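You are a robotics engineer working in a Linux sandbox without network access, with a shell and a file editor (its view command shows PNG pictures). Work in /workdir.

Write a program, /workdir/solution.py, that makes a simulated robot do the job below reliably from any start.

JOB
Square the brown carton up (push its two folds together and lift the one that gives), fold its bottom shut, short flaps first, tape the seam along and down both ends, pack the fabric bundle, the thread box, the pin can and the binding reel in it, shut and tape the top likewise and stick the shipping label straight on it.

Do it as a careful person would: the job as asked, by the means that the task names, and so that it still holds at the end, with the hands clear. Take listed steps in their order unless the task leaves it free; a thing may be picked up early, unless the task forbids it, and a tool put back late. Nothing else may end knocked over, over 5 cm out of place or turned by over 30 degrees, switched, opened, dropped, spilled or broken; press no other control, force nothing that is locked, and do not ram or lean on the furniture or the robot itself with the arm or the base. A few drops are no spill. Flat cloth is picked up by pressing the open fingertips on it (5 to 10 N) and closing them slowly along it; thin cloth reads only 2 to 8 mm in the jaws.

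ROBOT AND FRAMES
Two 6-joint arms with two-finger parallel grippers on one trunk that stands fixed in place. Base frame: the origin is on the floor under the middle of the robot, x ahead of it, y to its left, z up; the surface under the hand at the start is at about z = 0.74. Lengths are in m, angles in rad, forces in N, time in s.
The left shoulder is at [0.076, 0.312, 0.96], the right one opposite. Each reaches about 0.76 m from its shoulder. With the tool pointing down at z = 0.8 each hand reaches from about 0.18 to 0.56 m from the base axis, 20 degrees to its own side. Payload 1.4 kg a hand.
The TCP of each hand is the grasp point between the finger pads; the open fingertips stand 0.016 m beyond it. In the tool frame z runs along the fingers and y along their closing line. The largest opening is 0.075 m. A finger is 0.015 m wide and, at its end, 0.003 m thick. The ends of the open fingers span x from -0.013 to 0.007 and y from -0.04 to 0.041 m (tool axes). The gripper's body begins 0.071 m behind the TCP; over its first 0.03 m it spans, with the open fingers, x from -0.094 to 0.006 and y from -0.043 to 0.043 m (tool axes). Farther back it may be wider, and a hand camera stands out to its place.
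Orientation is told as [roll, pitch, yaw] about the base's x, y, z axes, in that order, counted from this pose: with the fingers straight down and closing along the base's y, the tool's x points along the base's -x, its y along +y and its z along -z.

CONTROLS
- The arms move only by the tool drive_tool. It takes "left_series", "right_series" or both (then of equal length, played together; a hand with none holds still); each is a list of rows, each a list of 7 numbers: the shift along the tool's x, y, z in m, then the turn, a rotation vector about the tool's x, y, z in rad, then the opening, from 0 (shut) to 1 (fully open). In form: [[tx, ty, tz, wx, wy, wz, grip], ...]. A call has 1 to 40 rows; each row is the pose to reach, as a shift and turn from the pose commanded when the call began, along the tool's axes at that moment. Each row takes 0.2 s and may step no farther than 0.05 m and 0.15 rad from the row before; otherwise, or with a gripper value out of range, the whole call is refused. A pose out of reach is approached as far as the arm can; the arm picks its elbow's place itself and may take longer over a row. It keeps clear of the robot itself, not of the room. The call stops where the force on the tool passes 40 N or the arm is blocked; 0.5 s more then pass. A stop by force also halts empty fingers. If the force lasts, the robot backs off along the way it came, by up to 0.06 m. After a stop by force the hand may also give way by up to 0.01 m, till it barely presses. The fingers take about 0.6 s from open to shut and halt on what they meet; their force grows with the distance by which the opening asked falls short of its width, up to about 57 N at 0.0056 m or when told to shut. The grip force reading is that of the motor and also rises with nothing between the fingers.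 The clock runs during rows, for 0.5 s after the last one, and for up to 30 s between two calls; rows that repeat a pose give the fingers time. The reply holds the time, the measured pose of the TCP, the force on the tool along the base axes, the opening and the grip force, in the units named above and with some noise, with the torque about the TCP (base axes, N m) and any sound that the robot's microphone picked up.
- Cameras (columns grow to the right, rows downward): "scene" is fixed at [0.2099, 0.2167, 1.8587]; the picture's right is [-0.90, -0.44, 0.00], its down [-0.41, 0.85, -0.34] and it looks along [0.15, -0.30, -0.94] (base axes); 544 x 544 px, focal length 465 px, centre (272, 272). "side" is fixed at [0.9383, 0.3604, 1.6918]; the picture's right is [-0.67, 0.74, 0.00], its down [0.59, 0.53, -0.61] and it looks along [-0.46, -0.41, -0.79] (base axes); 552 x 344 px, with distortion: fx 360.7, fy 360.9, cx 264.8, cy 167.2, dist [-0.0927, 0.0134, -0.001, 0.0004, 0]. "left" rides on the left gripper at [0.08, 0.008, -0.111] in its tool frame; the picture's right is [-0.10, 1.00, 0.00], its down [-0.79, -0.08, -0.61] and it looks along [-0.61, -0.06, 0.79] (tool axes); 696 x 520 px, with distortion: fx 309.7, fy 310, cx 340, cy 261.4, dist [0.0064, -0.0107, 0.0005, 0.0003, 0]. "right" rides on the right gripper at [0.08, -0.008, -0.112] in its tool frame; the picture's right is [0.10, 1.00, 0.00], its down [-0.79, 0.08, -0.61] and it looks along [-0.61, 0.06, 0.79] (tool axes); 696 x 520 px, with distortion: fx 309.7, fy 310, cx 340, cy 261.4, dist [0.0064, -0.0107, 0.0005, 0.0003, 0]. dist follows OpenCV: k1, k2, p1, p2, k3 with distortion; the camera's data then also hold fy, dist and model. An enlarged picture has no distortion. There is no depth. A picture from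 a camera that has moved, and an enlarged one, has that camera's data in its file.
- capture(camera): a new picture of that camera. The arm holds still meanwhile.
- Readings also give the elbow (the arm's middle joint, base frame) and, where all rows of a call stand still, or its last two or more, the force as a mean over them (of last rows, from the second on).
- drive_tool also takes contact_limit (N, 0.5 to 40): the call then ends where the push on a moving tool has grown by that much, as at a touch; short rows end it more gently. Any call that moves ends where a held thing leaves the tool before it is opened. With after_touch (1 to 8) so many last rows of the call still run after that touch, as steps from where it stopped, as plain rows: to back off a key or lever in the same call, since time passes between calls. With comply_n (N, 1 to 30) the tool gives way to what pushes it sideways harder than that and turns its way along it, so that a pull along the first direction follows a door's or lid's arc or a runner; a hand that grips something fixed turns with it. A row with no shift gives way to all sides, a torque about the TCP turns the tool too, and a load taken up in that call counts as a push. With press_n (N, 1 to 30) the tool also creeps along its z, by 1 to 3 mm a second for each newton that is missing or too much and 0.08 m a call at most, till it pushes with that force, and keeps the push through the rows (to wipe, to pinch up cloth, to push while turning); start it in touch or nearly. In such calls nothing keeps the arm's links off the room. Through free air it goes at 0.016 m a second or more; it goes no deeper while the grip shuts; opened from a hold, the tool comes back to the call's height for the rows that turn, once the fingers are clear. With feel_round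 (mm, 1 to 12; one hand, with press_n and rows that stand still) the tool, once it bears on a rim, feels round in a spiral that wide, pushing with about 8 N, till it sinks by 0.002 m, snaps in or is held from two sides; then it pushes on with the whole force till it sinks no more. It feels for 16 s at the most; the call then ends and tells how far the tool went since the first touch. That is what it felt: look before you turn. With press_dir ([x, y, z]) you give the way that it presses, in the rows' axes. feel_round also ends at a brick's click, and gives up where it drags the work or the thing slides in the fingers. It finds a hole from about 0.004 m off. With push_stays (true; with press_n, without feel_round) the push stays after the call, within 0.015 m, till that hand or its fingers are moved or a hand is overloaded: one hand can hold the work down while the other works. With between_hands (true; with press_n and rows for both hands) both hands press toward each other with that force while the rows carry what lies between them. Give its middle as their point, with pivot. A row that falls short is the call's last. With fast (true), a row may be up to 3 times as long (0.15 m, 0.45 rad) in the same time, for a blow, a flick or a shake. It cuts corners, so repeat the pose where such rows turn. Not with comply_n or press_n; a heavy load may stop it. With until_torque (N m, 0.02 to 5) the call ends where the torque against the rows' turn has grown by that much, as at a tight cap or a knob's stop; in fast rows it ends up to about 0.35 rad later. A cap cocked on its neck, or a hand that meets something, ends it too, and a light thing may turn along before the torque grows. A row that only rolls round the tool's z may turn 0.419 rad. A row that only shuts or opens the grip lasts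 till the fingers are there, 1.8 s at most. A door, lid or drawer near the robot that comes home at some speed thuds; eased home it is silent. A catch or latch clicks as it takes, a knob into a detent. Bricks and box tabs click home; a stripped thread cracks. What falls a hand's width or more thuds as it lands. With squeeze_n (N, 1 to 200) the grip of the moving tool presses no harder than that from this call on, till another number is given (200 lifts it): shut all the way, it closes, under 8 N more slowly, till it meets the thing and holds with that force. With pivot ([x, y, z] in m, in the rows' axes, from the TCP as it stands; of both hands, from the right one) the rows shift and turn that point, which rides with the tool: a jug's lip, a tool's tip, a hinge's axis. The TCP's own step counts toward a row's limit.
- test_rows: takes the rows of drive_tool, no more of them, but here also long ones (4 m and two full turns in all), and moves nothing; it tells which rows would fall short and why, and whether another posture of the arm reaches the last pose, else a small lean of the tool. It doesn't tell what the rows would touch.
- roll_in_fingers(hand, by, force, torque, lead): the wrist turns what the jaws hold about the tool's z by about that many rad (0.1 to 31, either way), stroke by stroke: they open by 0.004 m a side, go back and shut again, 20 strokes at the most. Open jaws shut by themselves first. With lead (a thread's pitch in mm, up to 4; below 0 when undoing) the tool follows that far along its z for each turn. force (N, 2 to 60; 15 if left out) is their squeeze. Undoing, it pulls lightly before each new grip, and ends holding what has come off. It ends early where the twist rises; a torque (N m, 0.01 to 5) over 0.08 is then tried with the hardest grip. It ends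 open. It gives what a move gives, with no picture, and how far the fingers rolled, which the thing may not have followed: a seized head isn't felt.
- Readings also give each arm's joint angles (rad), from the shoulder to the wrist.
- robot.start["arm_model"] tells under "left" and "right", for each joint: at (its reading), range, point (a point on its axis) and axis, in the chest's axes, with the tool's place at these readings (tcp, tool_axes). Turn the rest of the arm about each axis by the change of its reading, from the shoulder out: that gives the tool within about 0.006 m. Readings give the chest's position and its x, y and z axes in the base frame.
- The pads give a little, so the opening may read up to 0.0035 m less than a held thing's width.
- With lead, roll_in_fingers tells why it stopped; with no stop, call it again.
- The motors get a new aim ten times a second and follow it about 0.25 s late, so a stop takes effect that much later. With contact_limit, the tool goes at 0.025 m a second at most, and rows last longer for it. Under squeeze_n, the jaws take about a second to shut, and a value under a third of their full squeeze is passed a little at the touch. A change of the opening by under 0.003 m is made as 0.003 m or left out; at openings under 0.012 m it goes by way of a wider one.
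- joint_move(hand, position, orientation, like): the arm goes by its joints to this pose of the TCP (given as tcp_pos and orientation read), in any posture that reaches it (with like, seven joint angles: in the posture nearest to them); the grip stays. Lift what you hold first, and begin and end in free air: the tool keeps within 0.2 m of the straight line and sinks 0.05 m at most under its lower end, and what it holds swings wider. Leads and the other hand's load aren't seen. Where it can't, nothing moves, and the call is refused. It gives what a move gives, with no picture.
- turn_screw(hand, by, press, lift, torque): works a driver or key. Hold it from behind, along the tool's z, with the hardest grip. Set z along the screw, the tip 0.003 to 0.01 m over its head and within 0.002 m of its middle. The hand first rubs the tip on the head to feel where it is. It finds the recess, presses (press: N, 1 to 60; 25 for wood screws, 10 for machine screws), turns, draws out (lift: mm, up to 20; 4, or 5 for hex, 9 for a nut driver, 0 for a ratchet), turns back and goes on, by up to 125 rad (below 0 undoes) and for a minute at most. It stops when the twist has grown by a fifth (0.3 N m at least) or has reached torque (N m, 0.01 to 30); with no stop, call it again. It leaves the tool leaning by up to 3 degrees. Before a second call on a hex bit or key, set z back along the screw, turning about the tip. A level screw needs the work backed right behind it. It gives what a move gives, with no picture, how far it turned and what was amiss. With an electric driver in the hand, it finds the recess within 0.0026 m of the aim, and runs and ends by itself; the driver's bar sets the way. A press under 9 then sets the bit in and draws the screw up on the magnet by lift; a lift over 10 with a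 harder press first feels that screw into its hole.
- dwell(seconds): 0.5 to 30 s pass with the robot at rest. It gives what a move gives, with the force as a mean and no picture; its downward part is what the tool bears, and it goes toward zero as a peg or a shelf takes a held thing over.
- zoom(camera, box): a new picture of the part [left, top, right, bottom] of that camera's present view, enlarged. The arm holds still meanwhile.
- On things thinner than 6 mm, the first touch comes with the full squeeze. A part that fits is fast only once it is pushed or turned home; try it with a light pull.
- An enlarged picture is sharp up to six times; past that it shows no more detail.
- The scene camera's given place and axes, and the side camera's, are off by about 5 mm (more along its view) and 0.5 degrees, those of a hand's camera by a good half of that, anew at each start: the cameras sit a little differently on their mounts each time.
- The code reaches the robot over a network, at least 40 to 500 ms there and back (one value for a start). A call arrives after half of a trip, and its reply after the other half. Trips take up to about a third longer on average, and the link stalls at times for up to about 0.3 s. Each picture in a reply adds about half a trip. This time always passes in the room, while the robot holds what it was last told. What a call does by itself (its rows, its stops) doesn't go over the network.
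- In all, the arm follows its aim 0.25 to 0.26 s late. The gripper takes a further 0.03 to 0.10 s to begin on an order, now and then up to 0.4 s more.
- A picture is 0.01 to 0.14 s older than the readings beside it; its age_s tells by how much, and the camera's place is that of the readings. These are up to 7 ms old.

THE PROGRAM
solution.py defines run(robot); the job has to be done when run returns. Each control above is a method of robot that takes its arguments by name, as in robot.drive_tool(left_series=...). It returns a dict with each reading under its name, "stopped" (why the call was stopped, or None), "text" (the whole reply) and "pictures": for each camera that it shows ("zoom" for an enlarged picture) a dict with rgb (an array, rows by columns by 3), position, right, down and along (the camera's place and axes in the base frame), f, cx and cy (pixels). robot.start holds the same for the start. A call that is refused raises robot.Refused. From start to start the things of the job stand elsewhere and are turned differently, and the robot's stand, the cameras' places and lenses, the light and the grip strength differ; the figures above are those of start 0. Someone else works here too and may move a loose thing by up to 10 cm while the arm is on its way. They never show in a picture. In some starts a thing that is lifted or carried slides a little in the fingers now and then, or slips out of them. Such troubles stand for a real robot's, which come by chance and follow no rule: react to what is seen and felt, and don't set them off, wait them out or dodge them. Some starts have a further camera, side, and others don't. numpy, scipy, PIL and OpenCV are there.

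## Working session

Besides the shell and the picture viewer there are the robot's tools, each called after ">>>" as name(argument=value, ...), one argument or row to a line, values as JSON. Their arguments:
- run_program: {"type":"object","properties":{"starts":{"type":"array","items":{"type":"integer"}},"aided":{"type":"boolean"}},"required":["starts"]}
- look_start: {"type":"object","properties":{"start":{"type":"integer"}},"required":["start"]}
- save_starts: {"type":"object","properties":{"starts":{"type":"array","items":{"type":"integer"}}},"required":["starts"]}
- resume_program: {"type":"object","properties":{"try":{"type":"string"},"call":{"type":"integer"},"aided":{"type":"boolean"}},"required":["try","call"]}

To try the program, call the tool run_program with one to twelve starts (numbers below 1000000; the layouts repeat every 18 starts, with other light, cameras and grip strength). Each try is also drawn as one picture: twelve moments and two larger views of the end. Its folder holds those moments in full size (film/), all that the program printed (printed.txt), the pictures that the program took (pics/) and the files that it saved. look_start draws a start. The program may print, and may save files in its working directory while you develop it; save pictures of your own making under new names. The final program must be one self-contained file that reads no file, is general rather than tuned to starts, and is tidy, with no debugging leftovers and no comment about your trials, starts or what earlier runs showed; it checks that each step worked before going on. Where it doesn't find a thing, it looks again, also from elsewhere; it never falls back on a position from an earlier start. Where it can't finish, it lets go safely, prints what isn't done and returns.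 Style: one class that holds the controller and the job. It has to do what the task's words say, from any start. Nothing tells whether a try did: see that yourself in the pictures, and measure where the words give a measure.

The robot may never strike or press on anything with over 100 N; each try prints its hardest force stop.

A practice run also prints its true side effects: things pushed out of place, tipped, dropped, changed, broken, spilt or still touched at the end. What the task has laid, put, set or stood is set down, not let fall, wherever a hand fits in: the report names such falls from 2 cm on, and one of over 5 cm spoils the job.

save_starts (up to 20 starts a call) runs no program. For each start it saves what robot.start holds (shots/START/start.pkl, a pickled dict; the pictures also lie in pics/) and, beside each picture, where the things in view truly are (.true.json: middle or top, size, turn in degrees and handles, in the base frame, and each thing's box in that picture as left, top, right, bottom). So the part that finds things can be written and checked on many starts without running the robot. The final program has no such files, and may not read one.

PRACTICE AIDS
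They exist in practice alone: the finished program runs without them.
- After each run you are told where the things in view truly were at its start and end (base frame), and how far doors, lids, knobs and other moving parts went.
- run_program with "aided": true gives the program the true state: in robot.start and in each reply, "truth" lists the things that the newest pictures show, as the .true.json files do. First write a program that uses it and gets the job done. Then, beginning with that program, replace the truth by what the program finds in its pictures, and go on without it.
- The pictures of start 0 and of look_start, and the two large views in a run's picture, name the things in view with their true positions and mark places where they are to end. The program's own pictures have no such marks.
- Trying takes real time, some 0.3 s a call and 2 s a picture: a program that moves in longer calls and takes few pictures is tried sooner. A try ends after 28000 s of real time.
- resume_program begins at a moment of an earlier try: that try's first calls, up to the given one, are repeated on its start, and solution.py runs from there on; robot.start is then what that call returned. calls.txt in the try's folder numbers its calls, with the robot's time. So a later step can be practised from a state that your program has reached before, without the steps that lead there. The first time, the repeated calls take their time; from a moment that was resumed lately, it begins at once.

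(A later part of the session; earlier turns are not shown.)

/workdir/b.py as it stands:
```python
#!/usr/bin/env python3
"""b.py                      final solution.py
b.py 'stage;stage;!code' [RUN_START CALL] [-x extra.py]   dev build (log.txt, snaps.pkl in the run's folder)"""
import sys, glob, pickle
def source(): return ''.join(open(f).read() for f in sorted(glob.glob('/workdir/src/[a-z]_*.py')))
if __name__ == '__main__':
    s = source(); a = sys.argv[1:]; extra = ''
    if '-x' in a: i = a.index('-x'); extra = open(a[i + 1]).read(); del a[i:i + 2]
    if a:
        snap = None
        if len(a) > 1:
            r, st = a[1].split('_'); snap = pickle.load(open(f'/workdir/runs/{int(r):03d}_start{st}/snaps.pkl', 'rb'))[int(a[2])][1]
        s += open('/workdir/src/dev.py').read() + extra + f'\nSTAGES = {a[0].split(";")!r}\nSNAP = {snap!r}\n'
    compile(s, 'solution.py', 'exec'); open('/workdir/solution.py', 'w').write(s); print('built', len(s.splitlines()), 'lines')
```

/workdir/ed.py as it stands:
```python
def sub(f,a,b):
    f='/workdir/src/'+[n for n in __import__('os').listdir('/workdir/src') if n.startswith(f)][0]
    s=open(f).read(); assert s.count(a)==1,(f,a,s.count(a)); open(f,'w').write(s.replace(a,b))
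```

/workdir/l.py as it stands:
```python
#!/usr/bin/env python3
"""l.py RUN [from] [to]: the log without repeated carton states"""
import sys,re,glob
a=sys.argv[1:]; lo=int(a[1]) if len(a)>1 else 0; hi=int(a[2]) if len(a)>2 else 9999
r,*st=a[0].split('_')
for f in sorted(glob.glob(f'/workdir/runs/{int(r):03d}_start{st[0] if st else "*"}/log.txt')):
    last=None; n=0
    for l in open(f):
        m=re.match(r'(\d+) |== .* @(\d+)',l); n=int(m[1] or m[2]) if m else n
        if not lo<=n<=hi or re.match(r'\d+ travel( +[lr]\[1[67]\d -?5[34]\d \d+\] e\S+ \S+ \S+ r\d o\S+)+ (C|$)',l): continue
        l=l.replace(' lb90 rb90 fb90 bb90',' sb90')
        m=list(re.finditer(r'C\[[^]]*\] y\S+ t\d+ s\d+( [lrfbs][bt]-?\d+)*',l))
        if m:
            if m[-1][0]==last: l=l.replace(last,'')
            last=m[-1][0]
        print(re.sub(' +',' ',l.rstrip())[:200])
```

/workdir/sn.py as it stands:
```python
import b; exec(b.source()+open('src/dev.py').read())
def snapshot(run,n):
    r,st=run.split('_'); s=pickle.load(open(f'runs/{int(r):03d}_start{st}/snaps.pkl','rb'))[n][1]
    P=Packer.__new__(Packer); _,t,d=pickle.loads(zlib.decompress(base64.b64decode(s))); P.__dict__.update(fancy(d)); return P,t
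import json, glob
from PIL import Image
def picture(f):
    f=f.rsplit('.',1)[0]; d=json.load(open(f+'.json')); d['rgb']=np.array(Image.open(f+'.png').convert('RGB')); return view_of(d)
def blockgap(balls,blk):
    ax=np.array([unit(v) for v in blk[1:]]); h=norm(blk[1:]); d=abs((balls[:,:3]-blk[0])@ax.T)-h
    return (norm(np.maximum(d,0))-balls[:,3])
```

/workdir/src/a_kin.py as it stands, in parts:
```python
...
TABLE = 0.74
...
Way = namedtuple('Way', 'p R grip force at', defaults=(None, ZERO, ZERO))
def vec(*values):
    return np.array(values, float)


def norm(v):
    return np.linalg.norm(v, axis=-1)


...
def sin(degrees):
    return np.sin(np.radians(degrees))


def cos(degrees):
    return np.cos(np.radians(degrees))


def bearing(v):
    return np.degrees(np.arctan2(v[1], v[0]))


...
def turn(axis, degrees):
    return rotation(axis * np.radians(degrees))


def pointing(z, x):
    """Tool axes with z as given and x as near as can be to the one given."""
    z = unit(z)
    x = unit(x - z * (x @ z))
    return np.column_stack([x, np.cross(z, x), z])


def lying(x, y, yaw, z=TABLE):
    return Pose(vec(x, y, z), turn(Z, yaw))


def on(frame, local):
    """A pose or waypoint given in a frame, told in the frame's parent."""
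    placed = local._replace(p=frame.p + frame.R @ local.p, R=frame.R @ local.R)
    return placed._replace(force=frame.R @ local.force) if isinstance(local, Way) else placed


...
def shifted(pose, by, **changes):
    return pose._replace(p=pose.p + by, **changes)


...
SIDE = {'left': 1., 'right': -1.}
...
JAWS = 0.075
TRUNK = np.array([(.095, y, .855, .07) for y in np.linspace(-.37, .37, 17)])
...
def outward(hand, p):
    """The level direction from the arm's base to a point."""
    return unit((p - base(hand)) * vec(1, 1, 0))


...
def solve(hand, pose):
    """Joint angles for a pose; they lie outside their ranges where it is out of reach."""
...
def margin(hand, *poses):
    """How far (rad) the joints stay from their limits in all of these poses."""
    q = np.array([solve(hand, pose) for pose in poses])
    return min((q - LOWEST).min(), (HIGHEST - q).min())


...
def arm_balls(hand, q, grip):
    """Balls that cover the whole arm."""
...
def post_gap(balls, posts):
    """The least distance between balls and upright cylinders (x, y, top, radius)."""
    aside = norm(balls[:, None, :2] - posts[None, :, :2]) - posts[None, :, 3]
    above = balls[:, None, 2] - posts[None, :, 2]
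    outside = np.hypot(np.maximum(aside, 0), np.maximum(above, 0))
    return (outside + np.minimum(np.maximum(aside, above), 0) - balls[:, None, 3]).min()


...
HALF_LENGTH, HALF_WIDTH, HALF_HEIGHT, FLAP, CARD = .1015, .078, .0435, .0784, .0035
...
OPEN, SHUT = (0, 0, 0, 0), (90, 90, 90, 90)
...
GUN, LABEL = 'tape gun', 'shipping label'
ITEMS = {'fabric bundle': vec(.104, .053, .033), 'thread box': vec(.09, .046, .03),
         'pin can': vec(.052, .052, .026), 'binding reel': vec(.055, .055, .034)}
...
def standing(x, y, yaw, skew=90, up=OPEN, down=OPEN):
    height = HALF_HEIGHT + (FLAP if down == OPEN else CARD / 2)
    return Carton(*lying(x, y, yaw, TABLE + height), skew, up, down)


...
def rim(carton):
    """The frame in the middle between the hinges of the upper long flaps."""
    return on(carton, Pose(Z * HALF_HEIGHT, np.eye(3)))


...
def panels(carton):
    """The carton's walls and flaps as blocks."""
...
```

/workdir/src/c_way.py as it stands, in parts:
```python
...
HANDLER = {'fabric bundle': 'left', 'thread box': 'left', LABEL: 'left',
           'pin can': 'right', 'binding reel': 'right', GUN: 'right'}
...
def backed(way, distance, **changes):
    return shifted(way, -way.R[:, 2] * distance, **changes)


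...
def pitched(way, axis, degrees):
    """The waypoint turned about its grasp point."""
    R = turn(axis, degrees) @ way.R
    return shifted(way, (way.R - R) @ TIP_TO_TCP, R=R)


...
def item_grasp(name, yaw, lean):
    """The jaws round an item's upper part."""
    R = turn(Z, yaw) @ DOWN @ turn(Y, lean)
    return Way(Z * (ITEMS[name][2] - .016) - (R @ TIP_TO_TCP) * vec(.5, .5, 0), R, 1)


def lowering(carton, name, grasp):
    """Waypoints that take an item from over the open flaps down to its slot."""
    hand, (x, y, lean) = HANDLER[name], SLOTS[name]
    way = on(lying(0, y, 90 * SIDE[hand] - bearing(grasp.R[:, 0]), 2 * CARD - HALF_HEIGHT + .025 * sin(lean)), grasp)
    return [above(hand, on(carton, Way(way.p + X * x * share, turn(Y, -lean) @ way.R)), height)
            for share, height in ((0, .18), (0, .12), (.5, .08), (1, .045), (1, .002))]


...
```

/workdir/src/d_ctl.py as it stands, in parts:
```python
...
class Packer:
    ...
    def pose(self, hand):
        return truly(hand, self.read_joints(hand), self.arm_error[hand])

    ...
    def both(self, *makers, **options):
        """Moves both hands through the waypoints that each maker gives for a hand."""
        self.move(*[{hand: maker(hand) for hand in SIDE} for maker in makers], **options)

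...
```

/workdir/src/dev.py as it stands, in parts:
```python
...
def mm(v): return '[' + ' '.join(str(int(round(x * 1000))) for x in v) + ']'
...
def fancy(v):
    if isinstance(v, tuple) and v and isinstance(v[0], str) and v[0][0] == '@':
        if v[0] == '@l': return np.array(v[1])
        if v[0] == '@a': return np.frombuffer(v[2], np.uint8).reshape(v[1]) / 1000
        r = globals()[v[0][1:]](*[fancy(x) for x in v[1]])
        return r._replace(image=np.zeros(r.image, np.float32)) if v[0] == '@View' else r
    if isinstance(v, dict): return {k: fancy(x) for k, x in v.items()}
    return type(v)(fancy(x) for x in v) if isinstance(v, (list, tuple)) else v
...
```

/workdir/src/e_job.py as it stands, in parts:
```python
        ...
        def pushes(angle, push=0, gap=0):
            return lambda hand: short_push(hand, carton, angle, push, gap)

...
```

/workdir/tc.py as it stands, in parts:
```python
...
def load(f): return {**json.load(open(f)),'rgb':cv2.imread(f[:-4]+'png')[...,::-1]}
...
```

>>> resume_program(
  try="071_start1",
  call=259,
  aided=true,
)

```text
start 1: the program ran to its end; ended at 649 s after 25 calls; force stops 0; side effects: none; picture: runs/072_start1/film.png
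truly, at the start (base frame, m): brown carton middle [0.429, 0.179, 0.742], turned -57.0 degrees; fabric bundle middle [0.265, 0.421, 0.756], turned -73.0 degrees; brown carton inside top [0.397, 0.158, 0.821], turned -57.0 degrees; thread box middle [0.398, 0.448, 0.755], turned -110.0 degrees; pin can middle [0.427, -0.296, 0.753], turned -135.0 degrees; binding reel middle [0.397, -0.185, 0.757], turned 115.0 degrees; shipping label middle [0.538, 0.452, 0.815], turned -113.0 degrees; brown carton left wall middle [0.416, 0.199, 0.748], turned to 2.0 degrees (shut 90.0, open 0.0); brown carton left bottom flap middle [0.349, 0.156, 0.748], turned to 0.0 degrees (shut 90.0, open 0.0); brown carton front bottom flap middle [0.359, 0.134, 0.742], turned to 0.0 degrees (shut 90.0, open 0.0); brown carton back bottom flap middle [0.443, 0.003, 0.751], turned to 0.0 degrees (shut 90.0, open 0.0); brown carton left top flap middle [0.483, 0.242, 0.748], turned to 0.0 degrees (shut 90.0, open 0.0); brown carton right bottom flap middle [0.459, -0.015, 0.744], turned to -0.0 degrees (shut 90.0, open 0.0); brown carton front top flap middle [0.499, 0.224, 0.742], turned to 0.0 degrees (shut 90.0, open 0.0); brown carton back wall middle [0.513, 0.048, 0.751], turned to 178.0 degrees (shut 90.0, open 0.0); label feeder middle [0.561, 0.441, 0.777], turned -113.0 degrees
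truly, at the end (base frame, m): brown carton middle [0.514, -0.041, 0.785], turned -95.0 degrees; fabric bundle middle [0.48, 0.001, 0.764], turned 88.0 degrees; brown carton inside top [0.435, -0.035, 0.748], turned -95.0 degrees; thread box middle [0.421, 0.008, 0.762], turned 87.0 degrees; pin can middle [0.482, -0.094, 0.76], turned -139.0 degrees; binding reel middle [0.427, -0.07, 0.764], turned 111.0 degrees; shipping label middle [0.538, 0.452, 0.815], turned -113.0 degrees; brown carton back wall middle [0.355, -0.032, 0.785], turned to 91.4 degrees (shut 90.0, open 0.0); brown carton left top flap middle [0.443, 0.066, 0.865], turned to 1.5 degrees (shut 90.0, open 0.0); brown carton back top flap middle [0.355, -0.032, 0.869], turned to -0.2 degrees (shut 90.0, open 0.0); brown carton back bottom flap middle [0.394, -0.035, 0.742], turned to 90.0 degrees (shut 90.0, open 0.0); brown carton left bottom flap middle [0.441, 0.027, 0.745], turned to 89.7 degrees (shut 90.0, open 0.0); brown carton left wall middle [0.443, 0.067, 0.785], turned to 88.6 degrees (shut 90.0, open 0.0); brown carton front bottom flap middle [0.475, -0.038, 0.742], turned to 90.0 degrees (shut 90.0, open 0.0); brown carton right bottom flap middle [0.429, -0.1, 0.745], turned to 89.7 degrees (shut 90.0, open 0.0); brown carton front top flap middle [0.51, -0.041, 0.869], turned to 5.9 degrees (shut 90.0, open 0.0)
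truly, parts that move: brown carton left wall turns from 90 (shut) to 0 (open) degrees: 2 at the start, 2 to 88.6 on the way, 88.6 at the end; brown carton left bottom flap turns from 90 (shut) to 0 (open) degrees: 0 at the start, 0 to 89.9 on the way, 89.7 at the end; brown carton front bottom flap turns from 90 (shut) to 0 (open) degrees: 0 at the start, 0 to 90.2 on the way, 90 at the end; brown carton back bottom flap turns from 90 (shut) to 0 (open) degrees: 0 at the start, 0 to 90.2 on the way, 90 at the end; brown carton left top flap turns from 90 (shut) to 0 (open) degrees: 0 at the start, -1.4 to 2.4 on the way, 1.5 at the end; brown carton right bottom flap turns from 90 (shut) to 0 (open) degrees: -0 at the start, -0 to 89.9 on the way, 89.7 at the end; brown carton front top flap turns from 90 (shut) to 0 (open) degrees: 0 at the start, 0 to 5.9 on the way, 5.9 at the end; brown carton back wall turns from 90 (shut) to 0 (open) degrees: 178 at the start, 91.4 to 178 on the way, 91.4 at the end
FAILED RuntimeError('the jaws have missed a flap')
```

```bash
cd /workdir && ./l.py 72; ls runs/072_start1/pics | grep png
```

```text
== pack('binding reel') @260
261 SEEN binding reel [402 -376] y0 true [400 -382 757] y115.0 t0
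262 travel r[401 -377 806] e[-1 1 -2] r1 o75.0 C[458 -12 785] y1 t90 s89 sb90 ft5
263 like 0.49 [-8 -6 0]
264 pick r[393 -384 757] e[-1 0 -1] r0 o75.0
265 grip r[392 -385 757] e[-2 -1 -1] r0 o53.4
266 pick r[392 -384 807] e[-2 0 -1] r1 o53.4
267 travel r[453 -57 946] e[-3 0 0] r0 o53.4
268 pack r[438 -48 776] e[6 9 8] r3 o53.4 C[456 -11 785] y0 t90 s89 sb90 ft5 the right forearm leant on something, up to 5 N
269 grip r[438 -48 776] e[5 10 8] r3 o63.4
270 pack r[455 -57 941] e[0 0 -4] r0 o63.4 C[455 -10 785] y0 t90 s89 sb90 ft5
272 SEEN C[452 -7 785] y1.1 s90.0 up(0, 0, 0, 0) fit 0.71 true 0s
== fold_short_flaps @272
273 travel l[428 127 878] e[-1 2 -2] r1 o0.9 r[435 -138 880] e[0 1 0] r0 o0.9
274 fold_short_flaps l[432 97 823] e[0 57 -8] r10 o0.0 r[438 -112 823] e[4 -58 -9] r10 o0.0 C[456 -10 785] y0 t90 s89 sb90 ft5
275 fold_short_flaps l[432 103 822] e[1 58 21] r7 o0.3 r[438 -119 820] e[4 -60 19] r8 o0.7
276 fold_short_flaps l[421 101 865] e[-9 22 -19] r6 o0.3 r[433 -113 870] e[-1 -20 -14] r6 o0.5 C[432 -12 820] y2 t69 s89 sb90 ft5
279 SEEN C[422 -5 785] y4.9 s90.0 up(0, 61.0, 0, 61.0) fit 0.63 true C[431 -8 817] y4 t90 s89 sb90 ft5 0s
279 SEEN C[422 -5 785] y4.9 s90.0 up(0, 61.0, 0, 61.0) fit 0.63 true 1s
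== fold_far_flap @279
280 travel r[395 -8 903] e[0 0 4] r0 o75.0 C[424 -9 785] y4 t90 s89 sb90 ft6
281 fold_far_flap r[386 -11 799] e[-8 -3 -11] r2 o75.0
282 travel l[487 118 908] e[1 -1 -3] r1 o45.1
283 pinch_long_flap l[498 75 873] e[1 3 -1] r1 o45.1 C[434 -37 785] y-5 t90 s89 sb90 ft6
284 grip l[496 74 872] e[-1 2 -2] r1 o0.0
FAILED RuntimeError('the jaws have missed a flap')
== failed @284
315_zoom.png
316_scene.png
317_zoom.png
319_right.png
328_zoom.png
335_zoom.png
336_zoom.png
```

```bash
cd /workdir && ./l.py 70 208 232 | cut -c1-150; grep -h "stand_up\|square\|fold_short" runs/06[23]_start1/log.txt | cut -c1-200
```

```text
209 SEEN C[413 -24 822] y2.7 s90.0 up(0, 0, 0, 0) fit 0.87 true C[415 -29 822] y2 t180 s89 sb90 0s
210 SEEN C[375 -25 862] y3.1 s90.0 up(90, 90, 90, 90) fit 0.87 true 0s
210 taped 0.00
== stand_on_bottom @210
211 travel l[284 7 910] e[-2 2 -4] r0 o52.0
212 stand_up l[329 -41 900] e[-1 -2 3] r1 o52.0
213 grip l[335 -47 920] e[5 -8 23] r5 o2.7 C[416 -31 822] y3 t179 s89 sb90 ft-16
214 stand_up l[538 -33 873] e[3 -2 3] r1 o2.6 C[473 -20 765] y-1 t84 s89 sb90 ft4
215 grip l[535 -31 867] e[1 0 -4] r1 o37.6 C[476 -20 764] y1 t90 s89 sb90 ft5
216 stand_up l[534 15 906] e[-1 1 -7] r1 o37.6 C[456 -13 785] y1 t90 s89 sb90 ft5
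218 SEEN C[453 -8 785] y2.1 s90.0 up(0, 0, 0, 0) fit 0.81 true 0s
== pack('fabric bundle') @218
219 SEEN fabric bundle [258 420] y108 true [265 421 756] y-73.0 t0
220 travel l[257 419 807] e[-1 0 0] r0 o75.0
221 like 0.86 [-4 0 0]
222 pick l[252 417 757] e[-2 -1 0] r0 o75.0
223 grip l[251 416 755] e[-3 -3 -2] r1 o52.9
224 pick l[255 420 807] e[1 1 0] r0 o52.9
225 travel l[451 34 949] e[0 0 -1] r1 o52.9
226 pack l[489 37 773] e[-2 1 0] r0 o52.9
227 grip l[489 37 773] e[-2 1 1] r1 o60.9
228 pack l[452 35 947] e[1 1 -4] r0 o60.9
230 SEEN C[453 -8 785] y2.3 s90.0 up(0, 0, 0, 0) fit 0.72 true 0s
== pack('thread box') @230
231 SEEN thread box [389 450] y71 true [398 448 755] y-110.0 t0
232 travel l[388 448 804] e[-1 0 0] r0 o73.8
100 stand_up  r[405 19 823] e[1 1 0] r0 o52.2 C[490 18 784] y-2 t0 s31  
102 stand_up  r[465 -25 950] e[2 2 5] r1 o2.6 C[416 -32 869] y-1 t91 s40  
104 stand_up  r[463 -60 996] e[-1 1 -1] r0 o37.6 C[414 -37 862] y-2 t90 s40  
== square @106
108 square  l[407 80 933] e[-1 0 5] r0 o45.2 r[399 -124 927] e[-1 1 -2] r0 o44.5 C[412 -37 863] y-2 t89 s40  
110 square  l[395 66 933] e[-22 -3 -1] r6 o2.7 r[440 -136 932] e[19 -1 -1] r5 o2.7 C[430 -28 868] y14 t89 s135 lb6 rb3 bb-3 
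111 square  l[437 85 931] e[-4 2 2] r1 o2.6 r[443 -125 931] e[1 -1 2] r0 o2.6 C[456 -26 865] y3 t91 s86  
113 square  l[441 83 999] e[0 0 0] r0 o37.6 r[441 -124 998] e[0 -1 0] r0 o37.6 C[454 -27 862] y4 t90 s85  
117 square  l[429 81 926] e[-1 0 -3] r1 o44.5 r[446 -123 926] e[-1 2 -2] r0 o44.5 C[454 -27 862] y4 t90 s85  
119 square  l[388 60 932] e[-31 -8 -1] r8 o2.7 r[449 -133 935] e[27 2 1] r7 o2.9 C[431 -30 871] y19 t88 s135 lb6 rb4 bb-3 
120 square  l[432 86 928] e[-9 3 -1] r2 o2.6 r[446 -125 930] e[4 -2 2] r1 o2.6 C[455 -24 866] y3 t90 s85  
122 square  l[440 82 1000] e[-1 -1 1] r1 o37.6 r[442 -124 999] e[1 -1 0] r0 o37.6 C[454 -25 862] y4 t90 s85  
126 square  l[429 82 927] e[-1 -1 -2] r0 o44.5 r[444 -123 926] e[-2 1 -2] r0 o44.5 C[454 -25 862] y4 t90 s85  
128 square  l[385 57 931] e[-35 -11 -2] r9 o2.7 r[459 -129 939] e[35 6 6] r9 o3.2 C[436 -29 872] y23 t86 s135 lb7 rb4 bb-4 
129 square  l[430 86 926] e[-11 3 -2] r3 o2.6 r[449 -125 932] e[8 -1 4] r2 o2.6 C[456 -24 865] y4 t90 s84  
131 square  l[440 82 998] e[-2 -2 0] r1 o37.6 r[440 -125 998] e[-1 -2 0] r0 o37.6 C[456 -26 862] y4 t90 s84  
135 square  l[431 80 929] e[0 -1 0] r0 o44.5 r[448 -123 926] e[-1 1 -3] r1 o44.5 C[456 -26 862] y4 t90 s84  
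137 square  l[384 60 930] e[-37 -9 -4] r9 o2.7 r[460 -128 939] e[36 7 6] r9 o3.2 C[434 -30 871] y24 t88 s135 lb7 rb5 bb-4 
138 square  l[428 85 928] e[-13 2 0] r3 o2.6 r[450 -123 931] e[9 0 3] r2 o2.6 C[454 -24 865] y6 t91 s83  
140 square  l[440 81 999] e[-1 -2 1] r1 o37.6 r[442 -123 997] e[1 0 -1] r0 o37.6 C[450 -24 862] y5 t90 s83  
FAILED RuntimeError('the carton does not stay square') 
== square @107
109 square  l[406 80 933] e[-1 0 4] r0 o45.4 r[399 -124 927] e[-1 1 -2] r0 o44.5 C[412 -37 863] y-2 t89 s40  
111 square  l[399 70 934] e[-18 0 0] r5 o2.6 r[434 -139 931] e[14 -4 -2] r4 o2.7 C[428 -30 865] y12 t89 s135 lb6 
112 square  l[441 82 934] e[0 -1 5] r1 o2.6 r[441 -126 930] e[0 -3 1] r0 o2.6 C[457 -27 864] y3 t90 s86  
114 square  l[441 84 999] e[0 1 1] r0 o37.6 r[442 -126 999] e[1 -2 0] r0 o37.6 C[455 -28 862] y4 t90 s85  
== fold_short_flaps @116
118 fold_short_flaps  l[424 32 901] e[0 9 -7] r2 o2.2 r[438 -74 900] e[-4 -4 -8] r2 o0.7 C[455 -26 862] y4 t90 s88 lb99 rb95 
119 fold_short_flaps  l[424 48 864] e[0 10 2] r1 o2.0 r[440 -94 863] e[-2 -8 1] r2 o0.7 C[455 -26 862] y4 t90 s88 lb146 rb143 
120 fold_short_flaps  l[424 61 959] e[-1 0 -2] r0 o2.2 r[441 -109 959] e[0 1 -2] r0 o0.9 C[455 -26 862] y4 t90 s88 lb76 rb74 
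```

```bash
cd /workdir && ./l.py 70 236 256 | grep "pack" | cut -c1-170; sed -n 192,210p src/a_kin.py
```

```text
238 pack l[430 33 769] e[5 -6 8] r2 o45.4
240 pack l[449 39 937] e[-3 -1 -2] r1 o54.4 C[456 -12 785] y1 t90 s89 sb90 ft5
== pack('pin can') @243
251 pack r[494 -69 765] e[-1 1 -1] r0 o50.3
253 pack r[454 -70 945] e[-1 2 2] r1 o60.4 C[458 -12 785] y1 t90 s89 sb90 ft5
FINGER_BALLS = np.array([(0, -.004, .004), (-.004, -.02, .007), (-.008, -.036, .011), (-.028, -.036, .008),
                         (-.008, -.064, .015), (-.035, -.061, .014), (-.06, -.068, .013), (-.082, -.074, .011)])
PALM_BALLS = np.array([(x, y, -.091, .014) for x in (-.005, -.031, -.057, -.083) for y in (-.032, 0, .032)]
                      + [(-.044, 0, z, .033) for z in (-.121, -.151, -.182, -.216)]
                      + [(x, 0, -.134, .007) for x in (0, .025, .05, .075)] + [(.092, 0, -.136, .016)])


def hand_balls(pose, grip):
    """Balls that cover the gripper and its camera."""
    x, z, r = FINGER_BALLS.T
    fingers = [np.column_stack([x, side * (grip * JAWS / 2 + r * .8), z, r]) for side in (1, -1)]
    return carried(pose, np.vstack([*fingers, PALM_BALLS]))


def arm_balls(hand, q, grip):
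    """Balls that cover the whole arm."""
    pose, (_, shoulder, elbow, knuckle, wrist, _), axes = chain(hand, q)
    links = [(*(shoulder + (elbow - shoulder) * t), .04) for t in (.5, .75, 1)]
    links += [(*(elbow + (knuckle - elbow) * t), .033) for t in np.arange(1, 6) / 6]
```

```bash
cd /workdir && python3 - <<'E'
from ed import sub
sub('c',"""    grasp = pitched(start, carton.R[:, 1], 22)._replace(grip=.7)
    return [backed(grasp, .065), grasp, shifted(pitched(start, carton.R[:, 1], 30), Z * .04),
            *[shifted(pitched(end, Y, angle - 90), vec(ahead, 0, up))
              for angle, ahead, up in ((50, -.03, .015), (80, 0, .03), (92, 0, .02), (92, 0, .003))], backed(end, .065)]
""","""    grasp = pitched(start, carton.R[:, 1], 22)._replace(grip=.7)
    height, width = end.p[2] - TABLE, 2 * HALF_WIDTH * sin(carton.skew)
    swing = [shifted(pitched(end, Y, angle - 90), vec(ahead, 0, up + height * (sin(angle) - 1) + width * cos(angle)))
             for angle, ahead, up in ((50, -.03, .012), (80, 0, .02), (94, 0, .03), (94, 0, .012))]
    return [backed(grasp, .065), grasp, shifted(pitched(start, carton.R[:, 1], 30), Z * .05), *swing, backed(end, .065)]
""")
sub('c',"2 * CARD - HALF_HEIGHT + .025 * sin(lean))","4 * CARD - HALF_HEIGHT)")
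sub('e',"""        self.both(pushes(0), pushes(15, 3), pushes(35, 6), pushes(60, 6), pushes(90, 5), step=.01)
        self.both(pushes(110, 4), pushes(last, 4), step=.01)
""","""        self.both(pushes(0), pushes(15, 3), pushes(35, 6), step=.01)
        if any(norm(self.pose(hand).p - self.way[hand].p) > .026 for hand in SIDE):
            self.both(pushes(0, gap=.025))
            raise RuntimeError('a short flap is caught')
        self.both(pushes(60, 6), pushes(90, 5), pushes(110, 4), pushes(last, 4), step=.01)
""")
E
cat dr.py | head -50; export OMP_NUM_THREADS=1; python3 b.py "stand_on_bottom;pack('fabric bundle');pack('thread box');pack('pin can');pack('binding reel');fold_short_flaps;fold_far_flap;fold_near_flap;tape;straighten" 70_1 210
```

```text
#!/usr/bin/env python3
"""dr.py 'stages' starts...: kinematic dry run with perfect sensing; prints reach/clearance warnings. -v prints the log"""
import sys, pickle, os, numpy as np, b, traceback
V = '-v' in sys.argv; args = [a for a in sys.argv[1:] if a != '-v']
def one(n):
    g = {}; exec(b.source() + open('src/dev.py').read(), g); globals().update({k: v for k, v in g.items() if k[0] != '_' and k not in ('b', 'sys')})
    out = {}
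    def where(): return '/'.join([f.name for f in traceback.extract_stack() if f.filename == '<string>' and f.name not in ('g', 'play', 'move', 'go', 'both', 'call', 'run', '<module>', '<genexpr>', '<lambda>')][-2:])
    def warn(kind, v): k = (where(), kind); out[k] = min(out.get(k, 9), v)
    class Rb:
        def __init__(s): s.start = pickle.load(open(f'shots/{n}/start.pkl', 'rb'))
        def drive_tool(s, **k):
            for h in SIDE:
                if h + '_series' in k:
                    a = np.array(k[h + '_series']); d = np.diff(np.vstack([np.zeros(7), a]), axis=0)
                    if norm(d[:, :3]).max() > .05: warn('LONG ROW', 0)
                    T[0] += len(a) * .2 / (1 + ('left_series' in k and 'right_series' in k))
            T[0] += .7
            return {'stopped': None, **{h + '_joint angles': np.insert(solve(h, P.way[h]), 2, 0) for h in SIDE}, **{h + '_opening': .03 for h in SIDE}}
        def __getattr__(s, name): return lambda **k: {'stopped': None, 'pictures': {**s.start['pictures'], 'zoom': s.start['pictures']['scene']}}
    T = [0]; P = Packer(Rb()); P.overview = lambda: P.whole
    def search(name):
        import json, glob
        t = {x['name']: x for f in glob.glob(f'shots/{n}/**/*.true.json', recursive=True) for x in json.load(open(f))["things"]}
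        t = t.get('red tape gun' if name == GUN else name) or (print(n, 'unknown', name) or {'centre': [.5, -.7], 'yaw': 0})
        P.things[name] = on(lying(*t['centre'][:2], t['yaw']), lying(-.03 * (name == GUN), -.018 * (name == GUN), 0, 0))
    P.search = search
    cache = f'/tmp/map{n}.pkl'
    if os.path.exists(cache): P.park(); P.__dict__.update(fancy(pickle.load(open(cache, 'rb'))))
    else: g['require'] = lambda *a: 0; P.map_table(); pickle.dump(plain({k: getattr(P, k) for k in ('things', 'carton', 'edge', 'room', 'gun_home')}), open(cache, 'wb'))
    def req(c, m):
        if not c and any(w in m for w in ('reach', 'free way', 'no room', 'cannot be')): warn(m, 0)
    g['require'] = req
    def fc(*gs, **k):
        P.park(); P.carton = min(gs, key=lambda c: abs(c.skew - P.carton.skew)); return P.carton
    P.find_carton = fc; P.find = lambda name: P.things[name]; P.look_closely = P.gauge_gun = lambda *a: True
    mv = P.move
    def move(*st, **k):
        for s in st:
            a = dict(P.way); mv(s, **k)
            for h in s:
                qa = solve(h, P.way[h]); qa = qa + P.deflection(h, qa, P.way[h].force, P.way[h].at); m = min(margin(h, P.way[h]), (qa - LOWEST).min(), (HIGHEST - qa).min())
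                if m < .04: warn('margin ' + h + ' j%d' % (1 + np.minimum(solve(h, P.way[h]) - LOWEST, HIGHEST - solve(h, P.way[h])).argmin()), m)
            for t in (.33, .67, 1):
                B = {h: P.balls(h, solve(h, a[h]) * (1 - t) + solve(h, P.way[h]) * t, P.way[h].grip) for h in SIDE}
                if (d := ball_gap(*B.values())) < .022: warn('arms', d)
                for h in s:
                    if (d := post_gap(B[h], P.posts('carton', *P.things))) < .01: warn('trunk ' + h, d)
                    if LABEL in P.things and (d := post_gap(B[h], carried(P.things[LABEL], POSTS[LABEL]))) < .012: warn('feeder ' + h, d)
    P.move = move
built 1698 lines
```

>>> resume_program(
  try="070_start1",
  call=210,
  aided=true,
)

```text
start 1: the program ran to its end; ended at 851 s after 136 calls; force stops 0; side effects: none; picture: runs/073_start1/film.png
truly, at the start (base frame, m): brown carton middle [0.429, 0.179, 0.742], turned -57.0 degrees; fabric bundle middle [0.265, 0.421, 0.756], turned -73.0 degrees; brown carton inside top [0.397, 0.158, 0.821], turned -57.0 degrees; thread box middle [0.398, 0.448, 0.755], turned -110.0 degrees; pin can middle [0.427, -0.296, 0.753], turned -135.0 degrees; binding reel middle [0.397, -0.185, 0.757], turned 115.0 degrees; shipping label middle [0.538, 0.452, 0.815], turned -113.0 degrees; brown carton left wall middle [0.416, 0.199, 0.748], turned to 2.0 degrees (shut 90.0, open 0.0); brown carton left bottom flap middle [0.349, 0.156, 0.748], turned to 0.0 degrees (shut 90.0, open 0.0); brown carton front bottom flap middle [0.359, 0.134, 0.742], turned to 0.0 degrees (shut 90.0, open 0.0); brown carton back bottom flap middle [0.443, 0.003, 0.751], turned to 0.0 degrees (shut 90.0, open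 0.0); brown carton left top flap middle [0.483, 0.242, 0.748], turned to 0.0 degrees (shut 90.0, open 0.0); brown carton right bottom flap middle [0.459, -0.015, 0.744], turned to -0.0 degrees (shut 90.0, open 0.0); brown carton front top flap middle [0.499, 0.224, 0.742], turned to 0.0 degrees (shut 90.0, open 0.0); brown carton back wall middle [0.513, 0.048, 0.751], turned to 178.0 degrees (shut 90.0, open 0.0); label feeder middle [0.561, 0.441, 0.777], turned -113.0 degrees
truly, at the end (base frame, m): brown carton middle [0.539, -0.024, 0.785], turned -87.0 degrees; fabric bundle middle [0.482, 0.006, 0.763], turned 91.0 degrees; thread box middle [0.418, -0.003, 0.762], turned 95.0 degrees; pin can middle [0.489, -0.091, 0.76], turned -132.0 degrees; shipping label middle [0.538, 0.452, 0.815], turned -113.0 degrees
truly, parts that move: brown carton left wall turns from 90 (shut) to 0 (open) degrees: 2 at the start, 2 to 89.5 on the way, 89.5 at the end; brown carton left bottom flap turns from 90 (shut) to 0 (open) degrees: 0 at the start, 0 to 90 on the way, 89.7 at the end; brown carton front bottom flap turns from 90 (shut) to 0 (open) degrees: 0 at the start, 0 to 90.3 on the way, 90 at the end; brown carton back bottom flap turns from 90 (shut) to 0 (open) degrees: 0 at the start, 0 to 90.3 on the way, 90 at the end; brown carton left top flap turns from 90 (shut) to 0 (open) degrees: 0 at the start, -1.5 to 123.6 on the way, 90 at the end; brown carton right bottom flap turns from 90 (shut) to 0 (open) degrees: -0 at the start, -0 to 90 on the way, 89.8 at the end; brown carton front top flap turns from 90 (shut) to 0 (open) degrees: 0 at the start, -15.4 to 90.3 on the way, 90.3 at the end; brown carton back wall turns from 90 (shut) to 0 (open)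 degrees: 178 at the start, 90.5 to 178 on the way, 90.5 at the end
```

```bash
cd /workdir; ./l.py 73 | grep -v "travel\|like\| pick \| grip \|SEEN [a-z]" | cut -c1-170
```

```text
== stand_on_bottom @211
213 stand_up l[327 20 897] e[0 -1 0] r0 o52.9
215 stand_up l[536 26 870] e[2 -2 1] r1 o2.6 C[454 -16 788] y-1 t90 s89 sb90 ft-4
217 stand_up l[533 73 908] e[-2 -2 -6] r1 o37.6
219 SEEN C[459 4 785] y4.3 s90.0 up(0, 0, 0, 0) fit 0.74 true C[458 -6 785] y3 t90 s89 sb90 ft-4 0s
== pack('fabric bundle') @219
227 pack l[500 44 780] e[4 -5 6] r2 o52.9 C[462 -2 786] y3 t89 s89 sb90 ft-4
229 pack l[458 48 949] e[2 1 -2] r1 o60.9
231 SEEN C[464 4 785] y3.9 s90.0 up(0, 0, 0, 0) fit 0.76 true 0s
== pack('thread box') @231
239 pack l[444 39 780] e[7 -8 10] r3 o45.1 C[466 -2 785] y3 t90 s89 sb90 ft-4
241 pack l[460 48 947] e[0 0 -1] r0 o54.1 C[464 -1 785] y3 t90 s89 sb90 ft-4
243 SEEN C[462 3 785] y4.2 s90.0 up(0, 0, 0, 0) fit 0.76 true 0s
== pack('pin can') @243
251 pack r[505 -56 766] e[-2 1 0] r1 o50.3
253 pack r[466 -58 941] e[-1 1 -2] r1 o60.4
255 SEEN C[465 4 785] y3.1 s90.0 up(0, 0, 0, 0) fit 0.76 true 0s
== pack('binding reel') @255
263 pack r[447 -43 781] e[3 3 7] r1 o53.4
265 pack r[469 -44 948] e[2 0 -4] r0 o63.2 C[464 -1 785] y2 t90 s89 sb90 ft-4
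267 SEEN C[462 3 785] y2.7 s90.0 up(0, 0, 0, 0) fit 0.73 true 0s
== fold_short_flaps @267
269 fold_short_flaps l[438 79 873] e[0 2 -1] r1 o0.2 r[442 -72 871] e[-3 1 -3] r1 o0.3 C[464 -1 785] y2 t90 s89 sb90 lt32 rt36 ft-4
270 fold_short_flaps l[440 61 802] e[1 7 1] r1 o0.3 r[441 -57 800] e[-3 -8 -2] r2 o0.5 C[464 -1 785] y2 t90 s89 sb90 lt124 rt123 ft-4
271 fold_short_flaps l[436 87 882] e[-2 0 -2] r1 o0.5 r[446 -83 882] e[0 1 -2] r0 o0.7 C[464 -1 785] y2 t90 s89 sb90 lt65 rt64 ft-4
273 SEEN C[462 4 785] y3.0 s90.0 up(0, 61.0, 0, 61.0) fit 0.74 true 0s
== fold_far_flap @273
275 fold_far_flap r[431 6 812] e[-2 4 1] r1 o75.0 C[464 -1 785] y2 t90 s89 sb90 lt100 rt108 ft-4
277 pinch_long_flap l[538 78 874] e[-1 0 -1] r0 o45.1
279 fold_far_flap l[508 82 859] e[8 5 3] r4 o3.2 C[474 1 786] y4 t90 s89 sb90 lt111 rt116 ft48 bt-3
280 fold_far_flap r[436 -17 932] e[3 1 3] r1 o75.0 C[472 -3 785] y4 t90 s89 sb90 lt88 rt86 ft53
282 carry_by_flap l[508 48 858] e[3 3 2] r2 o2.6 C[462 -24 785] y-6 t90 s89 sb90 lt88 rt86 ft53
283 crease_long_flap l[501 50 842] e[4 4 6] r4 o2.7 C[460 -23 787] y-7 t90 s89 sb90 lt90 rt89 ft79
284 crease_long_flap l[512 46 863] e[1 2 1] r1 o2.6 C[460 -26 785] y-7 t90 s89 sb90 lt88 rt85 ft45
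286 release_long_flap l[491 95 886] e[0 0 -2] r0 o22.6 C[460 -25 785] y-7 t90 s89 sb90 lt88 rt84 ft39
288 SEEN C[457 -20 785] y-5.4 s90.0 up(0, 85, 40, 85) fit 0.82 true 0s
== fold_near_flap @288
290 pinch_long_flap l[385 60 883] e[0 2 -2] r0 o43.5
292 carry_by_flap l[350 19 885] e[-7 -3 0] r2 o2.6 C[453 -38 786] y14 t90 s89 sb90 lt88 rt84 ft38
293 crease_long_flap l[402 37 841] e[-9 -3 5] r3 o2.6 C[459 -34 786] y14 t90 s90 sb90 lt89 rt89 ft38 bt82
294 crease_long_flap l[390 33 869] e[-5 -2 0] r2 o2.6 C[463 -30 785] y16 t90 s90 sb90 lt86 rt87 ft38 bt46
295 carry_by_flap l[375 -8 874] e[0 -1 4] r1 o2.6 C[471 -28 785] y49 t90 s90 sb90 lt86 rt87 ft38 bt44
297 release_long_flap l[337 39 878] e[-1 0 -3] r1 o22.6
299 SEEN C[468 -23 785] y50.4 s90.0 up(40, 85, 40, 85) fit 0.83 true 1s
== tape @299
307 hold_seam l[433 -1 831] e[0 -7 -2] r1 o74.5 C[472 -26 785] y49 t90 s90 sb90 lt90 rt90 ft90 bt90
309 hub [ 2.2 -0.5 -1. ]
310 roll r[556 -98 775] e[-2 0 -3] r1 o21.8 heard: rip ROLLER [-1 -116 -53]
311 roll r[554 -97 817] e[-3 -1 -8] r1 o21.8 heard: rip, snap, rip ROLLER [-3 -115 -12]
312 roll r[525 -73 841] e[-33 23 -2] r6 o21.8 heard: rip ROLLER [-3 -77 12]
313 roll r[479 -37 839] e[-3 -3 -5] r1 o21.8 heard: rip, rip, rip ROLLER [-4 -19 11]
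314 end_tape l[431 6 866] e[-2 -1 -2] r1 o75.0
315 end_tape l[461 65 859] e[2 1 0] r0 o1.5
316 end_tape l[458 64 832] e[-2 1 -1] r1 o0.3
317 roll r[421 19 847] e[21 -16 3] r10 o21.8 heard: rip, rip, rip, rip
318 roll r[402 31 846] e[1 -3 2] r1 o21.8 heard: rip ROLLER [-2 84 17]
319 roll r[373 54 826] e[-3 -1 -6] r1 o21.8 heard: rip ROLLER [-2 121 -3]
320 roll r[378 47 814] e[0 -7 -3] r1 o21.8 heard: rip ROLLER [-5 112 -15]
321 roll r[377 48 768] e[0 -6 -1] r1 o21.8 heard: rip, snap, rip ROLLER [-5 113 -61]
322 roll r[385 54 780] e[10 -1 13] r3 o21.8 heard: rip, snap ROLLER [5 112 -49]
323 roll r[351 72 772] e[-3 -1 -1] r0 o21.8 ROLLER [-2 149 -56]
324 cut_tape r[353 73 874] e[-1 1 -4] r0 o21.8
325 cut_tape l[463 64 870] e[3 1 1] r0 o1.5 C[467 -22 785] y49 t90 s90 sb90 lt90 rt90 ft90 bt90
329 put r[510 -432 754] e[-1 -1 1] r1 o21.8
330 put r[509 -432 753] e[-1 -1 0] r1 o21.8
332 put r[510 -430 801] e[-1 1 -2] r0 o59.8
334 SEEN C[464 -17 785] y50.1 s90.0 up(90, 90, 90, 90) fit 0.82 true 0s
334 taped 1.00
== straighten @334
335 SEEN C[464 -17 785] y50.1 s90.0 up(90, 90, 90, 90) fit 0.81 true 0s
338 drag l[502 54 834] e[-3 -4 0] r1 o0.0 r[402 -101 829] e[-3 -3 -5] r1 o0.0 C[461 -32 785] y8 t90 s90 sb90 lt90 rt90 ft90 bt90
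339 drag l[505 56 864] e[0 -2 0] r1 o0.0 r[405 -97 865] e[0 1 1] r0 o0.0
341 SEEN C[458 -27 785] y8.9 s90.0 up(90, 90, 90, 90) fit 0.81 true 0s
343 drag l[501 58 834] e[-4 0 -1] r1 o0.0 r[403 -104 829] e[-2 -6 -5] r1 o0.0 C[460 -29 785] y3 t90 s90 sb90 lt90 rt90 ft90 bt90
344 drag l[506 58 864] e[1 0 0] r0 o0.0 r[405 -98 865] e[0 0 1] r0 o0.0
346 SEEN C[457 -25 785] y4.2 s90.0 up(90, 90, 90, 90) fit 0.80 true 0s
== end @346
```

View /workdir/runs/073_start1/film.png

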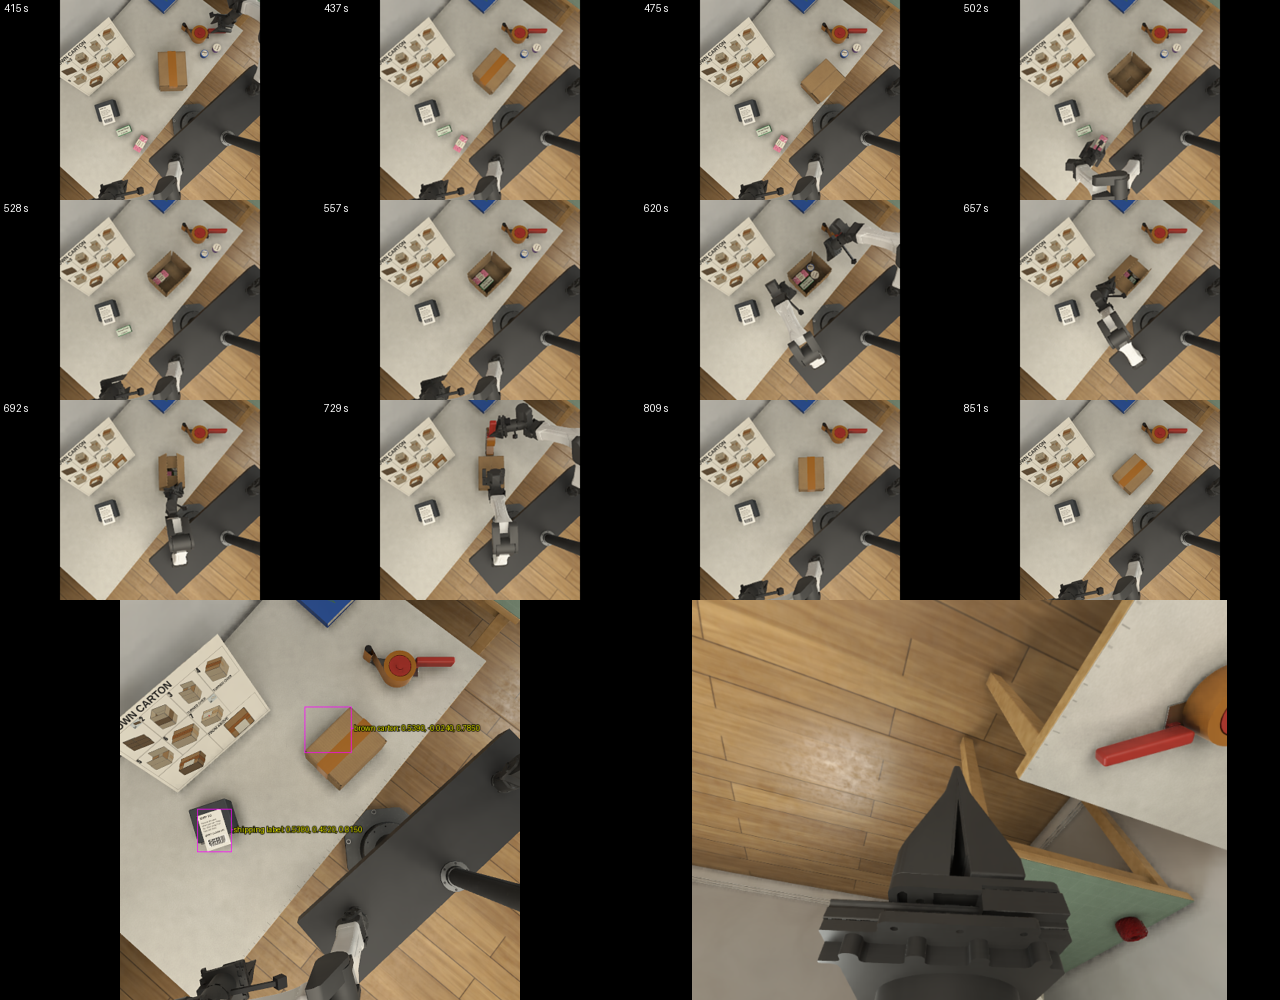

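```bash
cd /workdir && export OMP_NUM_THREADS=1; grep -h "snap\|hub" runs/06[4-9]_start1/log.txt | cut -c1-150; python3 - <<'E'
exec(open('sn.py').read())
P,t=snapshot('73_1',231)
names=[w+p for w in 'NLFR' for p in ('wall','top','bot')]
for name in ITEMS:
    h=HANDLER[name]; g=item_grasp(name,0,16); w=lowering(P.carton,name,g)[-1]
    B=arm_balls(h,solve(h,w),ITEMS[name][1]/JAWS); loc=(B[:,:3]-w.p)@w.R
    print(name,mm(w.p),solve(h,w).round(2))
    for n,blk in zip(names,panels(P.carton)):
        d=blockgap(B,blk); i=d.argmin()
        if d[i]<.008: print('   ',n,round(d[i]*1000),mm(loc[i]))
E
```

```text
169 roll  r[369 56 895] e[-6 1 -13] r2 o21.8 C[468 -26 862] y51 t90 s89 lb90 rb90 fb90 bb90 heard: snap  ROLLER [-3 123 -10]
175 roll  r[386 60 864] e[13 4 18] r3 o21.8 C[468 -26 862] y51 t90 s89 lb90 rb90 fb90 bb90 heard: snap  ROLLER [11 112 -42]
154   hub [-2.1 -8.3 -1.5]
157   hub [-3.6 -3.1 -5.1]
159   hub [-3.5 -2.6 -5. ]
164   hub [ 0.2 -0.1  1.2]
170   hub [ 2.2 -0.   0.3]
165   hub [0.2 1.9 5.4]
179 roll  r[388 62 865] e[15 6 22] r4 o21.8 C[470 -26 862] y51 t90 s89 lb90 rb90 fb90 bb90 heard: snap  ROLLER [14 112 -40]
172   hub [4.6 0.1 0.5]
178   hub [4.6 0.  0.7]
180   hub None
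fabric bundle [501 47 775] [ 0.71  1.4   0.41  1.34  1.96 -0.75]
    Ltop 7 [92 0 -136]
    Fwall 2 [-35 38 -61]
    Ftop 1 [-35 38 -61]
    Rtop -4 [-94 46 -182]
thread box [437 45 772] [ 0.74  1.28  0.63  1.4   1.77 -0.74]
    Nwall 2 [-8 -35 -64]
    Ntop 2 [-8 -35 -64]
    Ltop 7 [92 0 -136]
    Rtop -9 [-94 46 -182]
pin can [508 -56 768] [ 0.7   1.22  0.81  1.06  1.96 -0.91]
    Ltop 8 [-86 -54 -182]
    Fwall 2 [-35 -37 -61]
    Ftop 2 [-35 -37 -61]
    Rtop 0 [92 0 -136]
binding reel [444 -46 776] [ 0.74  1.29  0.6   1.43  1.79 -0.88]
    Nwall 2 [-8 39 -64]
    Ntop 1 [-8 39 -64]
    Ltop -4 [-87 -52 -182]
```

```bash
cd /workdir && grep -l -i goal -r shots/0 start0 2>/dev/null | head; ls v | head -80; ls runs/06[1-2]_start*/pics | head -30
```

```text
a.png
all0.png
all1.png
all2.png
b.png
calres.pkl
m.png
maps.png
runs/061_start0/pics:
000_left.json
000_left.png
000_right.json
000_right.png
000_scene.json
000_scene.png
000_side.json
000_side.png
005_zoom.json
005_zoom.png
006_zoom.json
006_zoom.png
007_zoom.json
007_zoom.png
008_zoom.json
008_zoom.png
009_left.json
009_left.png
012_left.json
012_left.png
014_left.json
014_left.png
017_left.json
017_left.png
019_left.json
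019_left.png
022_left.json
022_left.png
024_left.json
```

```bash
cd /workdir && export OMP_NUM_THREADS=1; python3 - <<'E'
exec(open('sn.py').read())
def lg(pitch,roll,depth=.008,sw=0):
    z=turn(Z,sw)@vec(cos(pitch),0,-sin(pitch)); R=pointing(z,turn(Z,sw)@Y*roll)
    return Way(vec(-.057+depth,0,.075),R,.3)
print('pick: min pitch with margin>.08 for roll +1/-1; trunk gap')
for n in range(18):
    d=fancy(pickle.load(open(f'/tmp/map{n}.pkl','rb'))); L=d['things'][LABEL]; o=[]
    for roll in (1,-1):
        r=None
        for pitch in range(0,61,5):
            w=on(L,lg(pitch,roll)); ws=[w,shifted(w,-L.R[:,0]*.03)]
            g=min(post_gap(arm_balls('left',solve('left',x),.3),TRUNK) for x in ws)
            if margin('left',*ws)>.08 and g>.01: r=(pitch,round(g*1000)); break
        o.append(r)
    print(n,mm(L.p[:2]),round(bearing(L.R[:,0])),'az',round(bearing(outward('left',L.p))),o)
print('place')
for x,y in ((.455,-.02),(.5,-.02),(.53,-.05)):
  for yaw in (0,20,35,51,70,90):
    c=standing(x,y,yaw,90,SHUT,SHUT); L=on(rim(c),lying(0,.046,-90,CARD-.075)); o=[]
    for roll in (1,-1):
        r=None
        for pitch in range(0,61,5):
            w=on(L,lg(pitch,roll)); ws=[w,shifted(w,-L.R[:,0]*.02),shifted(w,Z*.04)]
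            g=min(post_gap(arm_balls('left',solve('left',x),.3),TRUNK) for x in ws)
            if margin('left',*ws)>.08 and g>.01: r=(pitch,round(g*1000)); break
        o.append(r)
    print(x,y,yaw,o)
E
```

```text
pick: min pitch with margin>.08 for roll +1/-1; trunk gap
0 [569 230] -8 az -8 [(25, 70), (25, 78)]
1 [542 447] -23 az 17 [(10, 55), (5, 126)]
2 [638 248] -6 az -5 [(15, 102), (15, 109)]
3 [654 91] -44 az -19 [(10, 136), (0, 111)]
4 [662 235] -25 az -6 [(15, 134), (5, 126)]
5 [632 406] 14 az 10 [(15, 117), (15, 97)]
6 [579 362] 5 az 7 [(20, 66), (20, 61)]
7 [500 478] 11 az 22 [(25, 36), (20, 24)]
8 [598 445] 13 az 15 [(20, 93), (20, 83)]
9 [540 275] 1 az -3 [(25, 53), (25, 49)]
10 [589 461] 4 az 17 [(20, 77), (15, 83)]
11 [478 453] -1 az 20 [(25, 30), (20, 34)]
12 [633 312] -2 az 1 [(15, 98), (15, 104)]
13 [615 292] -12 az -1 [(20, 91), (15, 99)]
14 [692 243] 21 az -5 [(0, 106), (5, 126)]
15 [594 181] -12 az -13 [(20, 76), (20, 88)]
16 [599 279] -8 az -2 [(20, 76), (20, 90)]
17 [596 240] -6 az -6 [(20, 75), (20, 82)]
place
0.455 -0.02 0 [None, (10, 142)]
0.455 -0.02 20 [(15, 58), (10, 102)]
0.455 -0.02 35 [(25, 51), (15, 59)]
0.455 -0.02 51 [(25, 38), (25, 43)]
0.455 -0.02 70 [(25, 23), (20, 19)]
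0.455 -0.02 90 [(25, 22), None]
0.5 -0.02 0 [None, (10, 128)]
0.5 -0.02 20 [(10, 85), (5, 138)]
0.5 -0.02 35 [(20, 55), (15, 101)]
0.5 -0.02 51 [(20, 28), (20, 56)]
0.5 -0.02 70 [(20, 22), (20, 30)]
0.5 -0.02 90 [(20, 21), None]
0.53 -0.05 0 [(0, 121), (5, 116)]
0.53 -0.05 20 [(10, 113), (5, 133)]
0.53 -0.05 35 [(15, 64), (10, 119)]
0.53 -0.05 51 [(20, 46), (15, 67)]
0.53 -0.05 70 [(15, 19), (15, 27)]
0.53 -0.05 90 [(15, 20), None]
```

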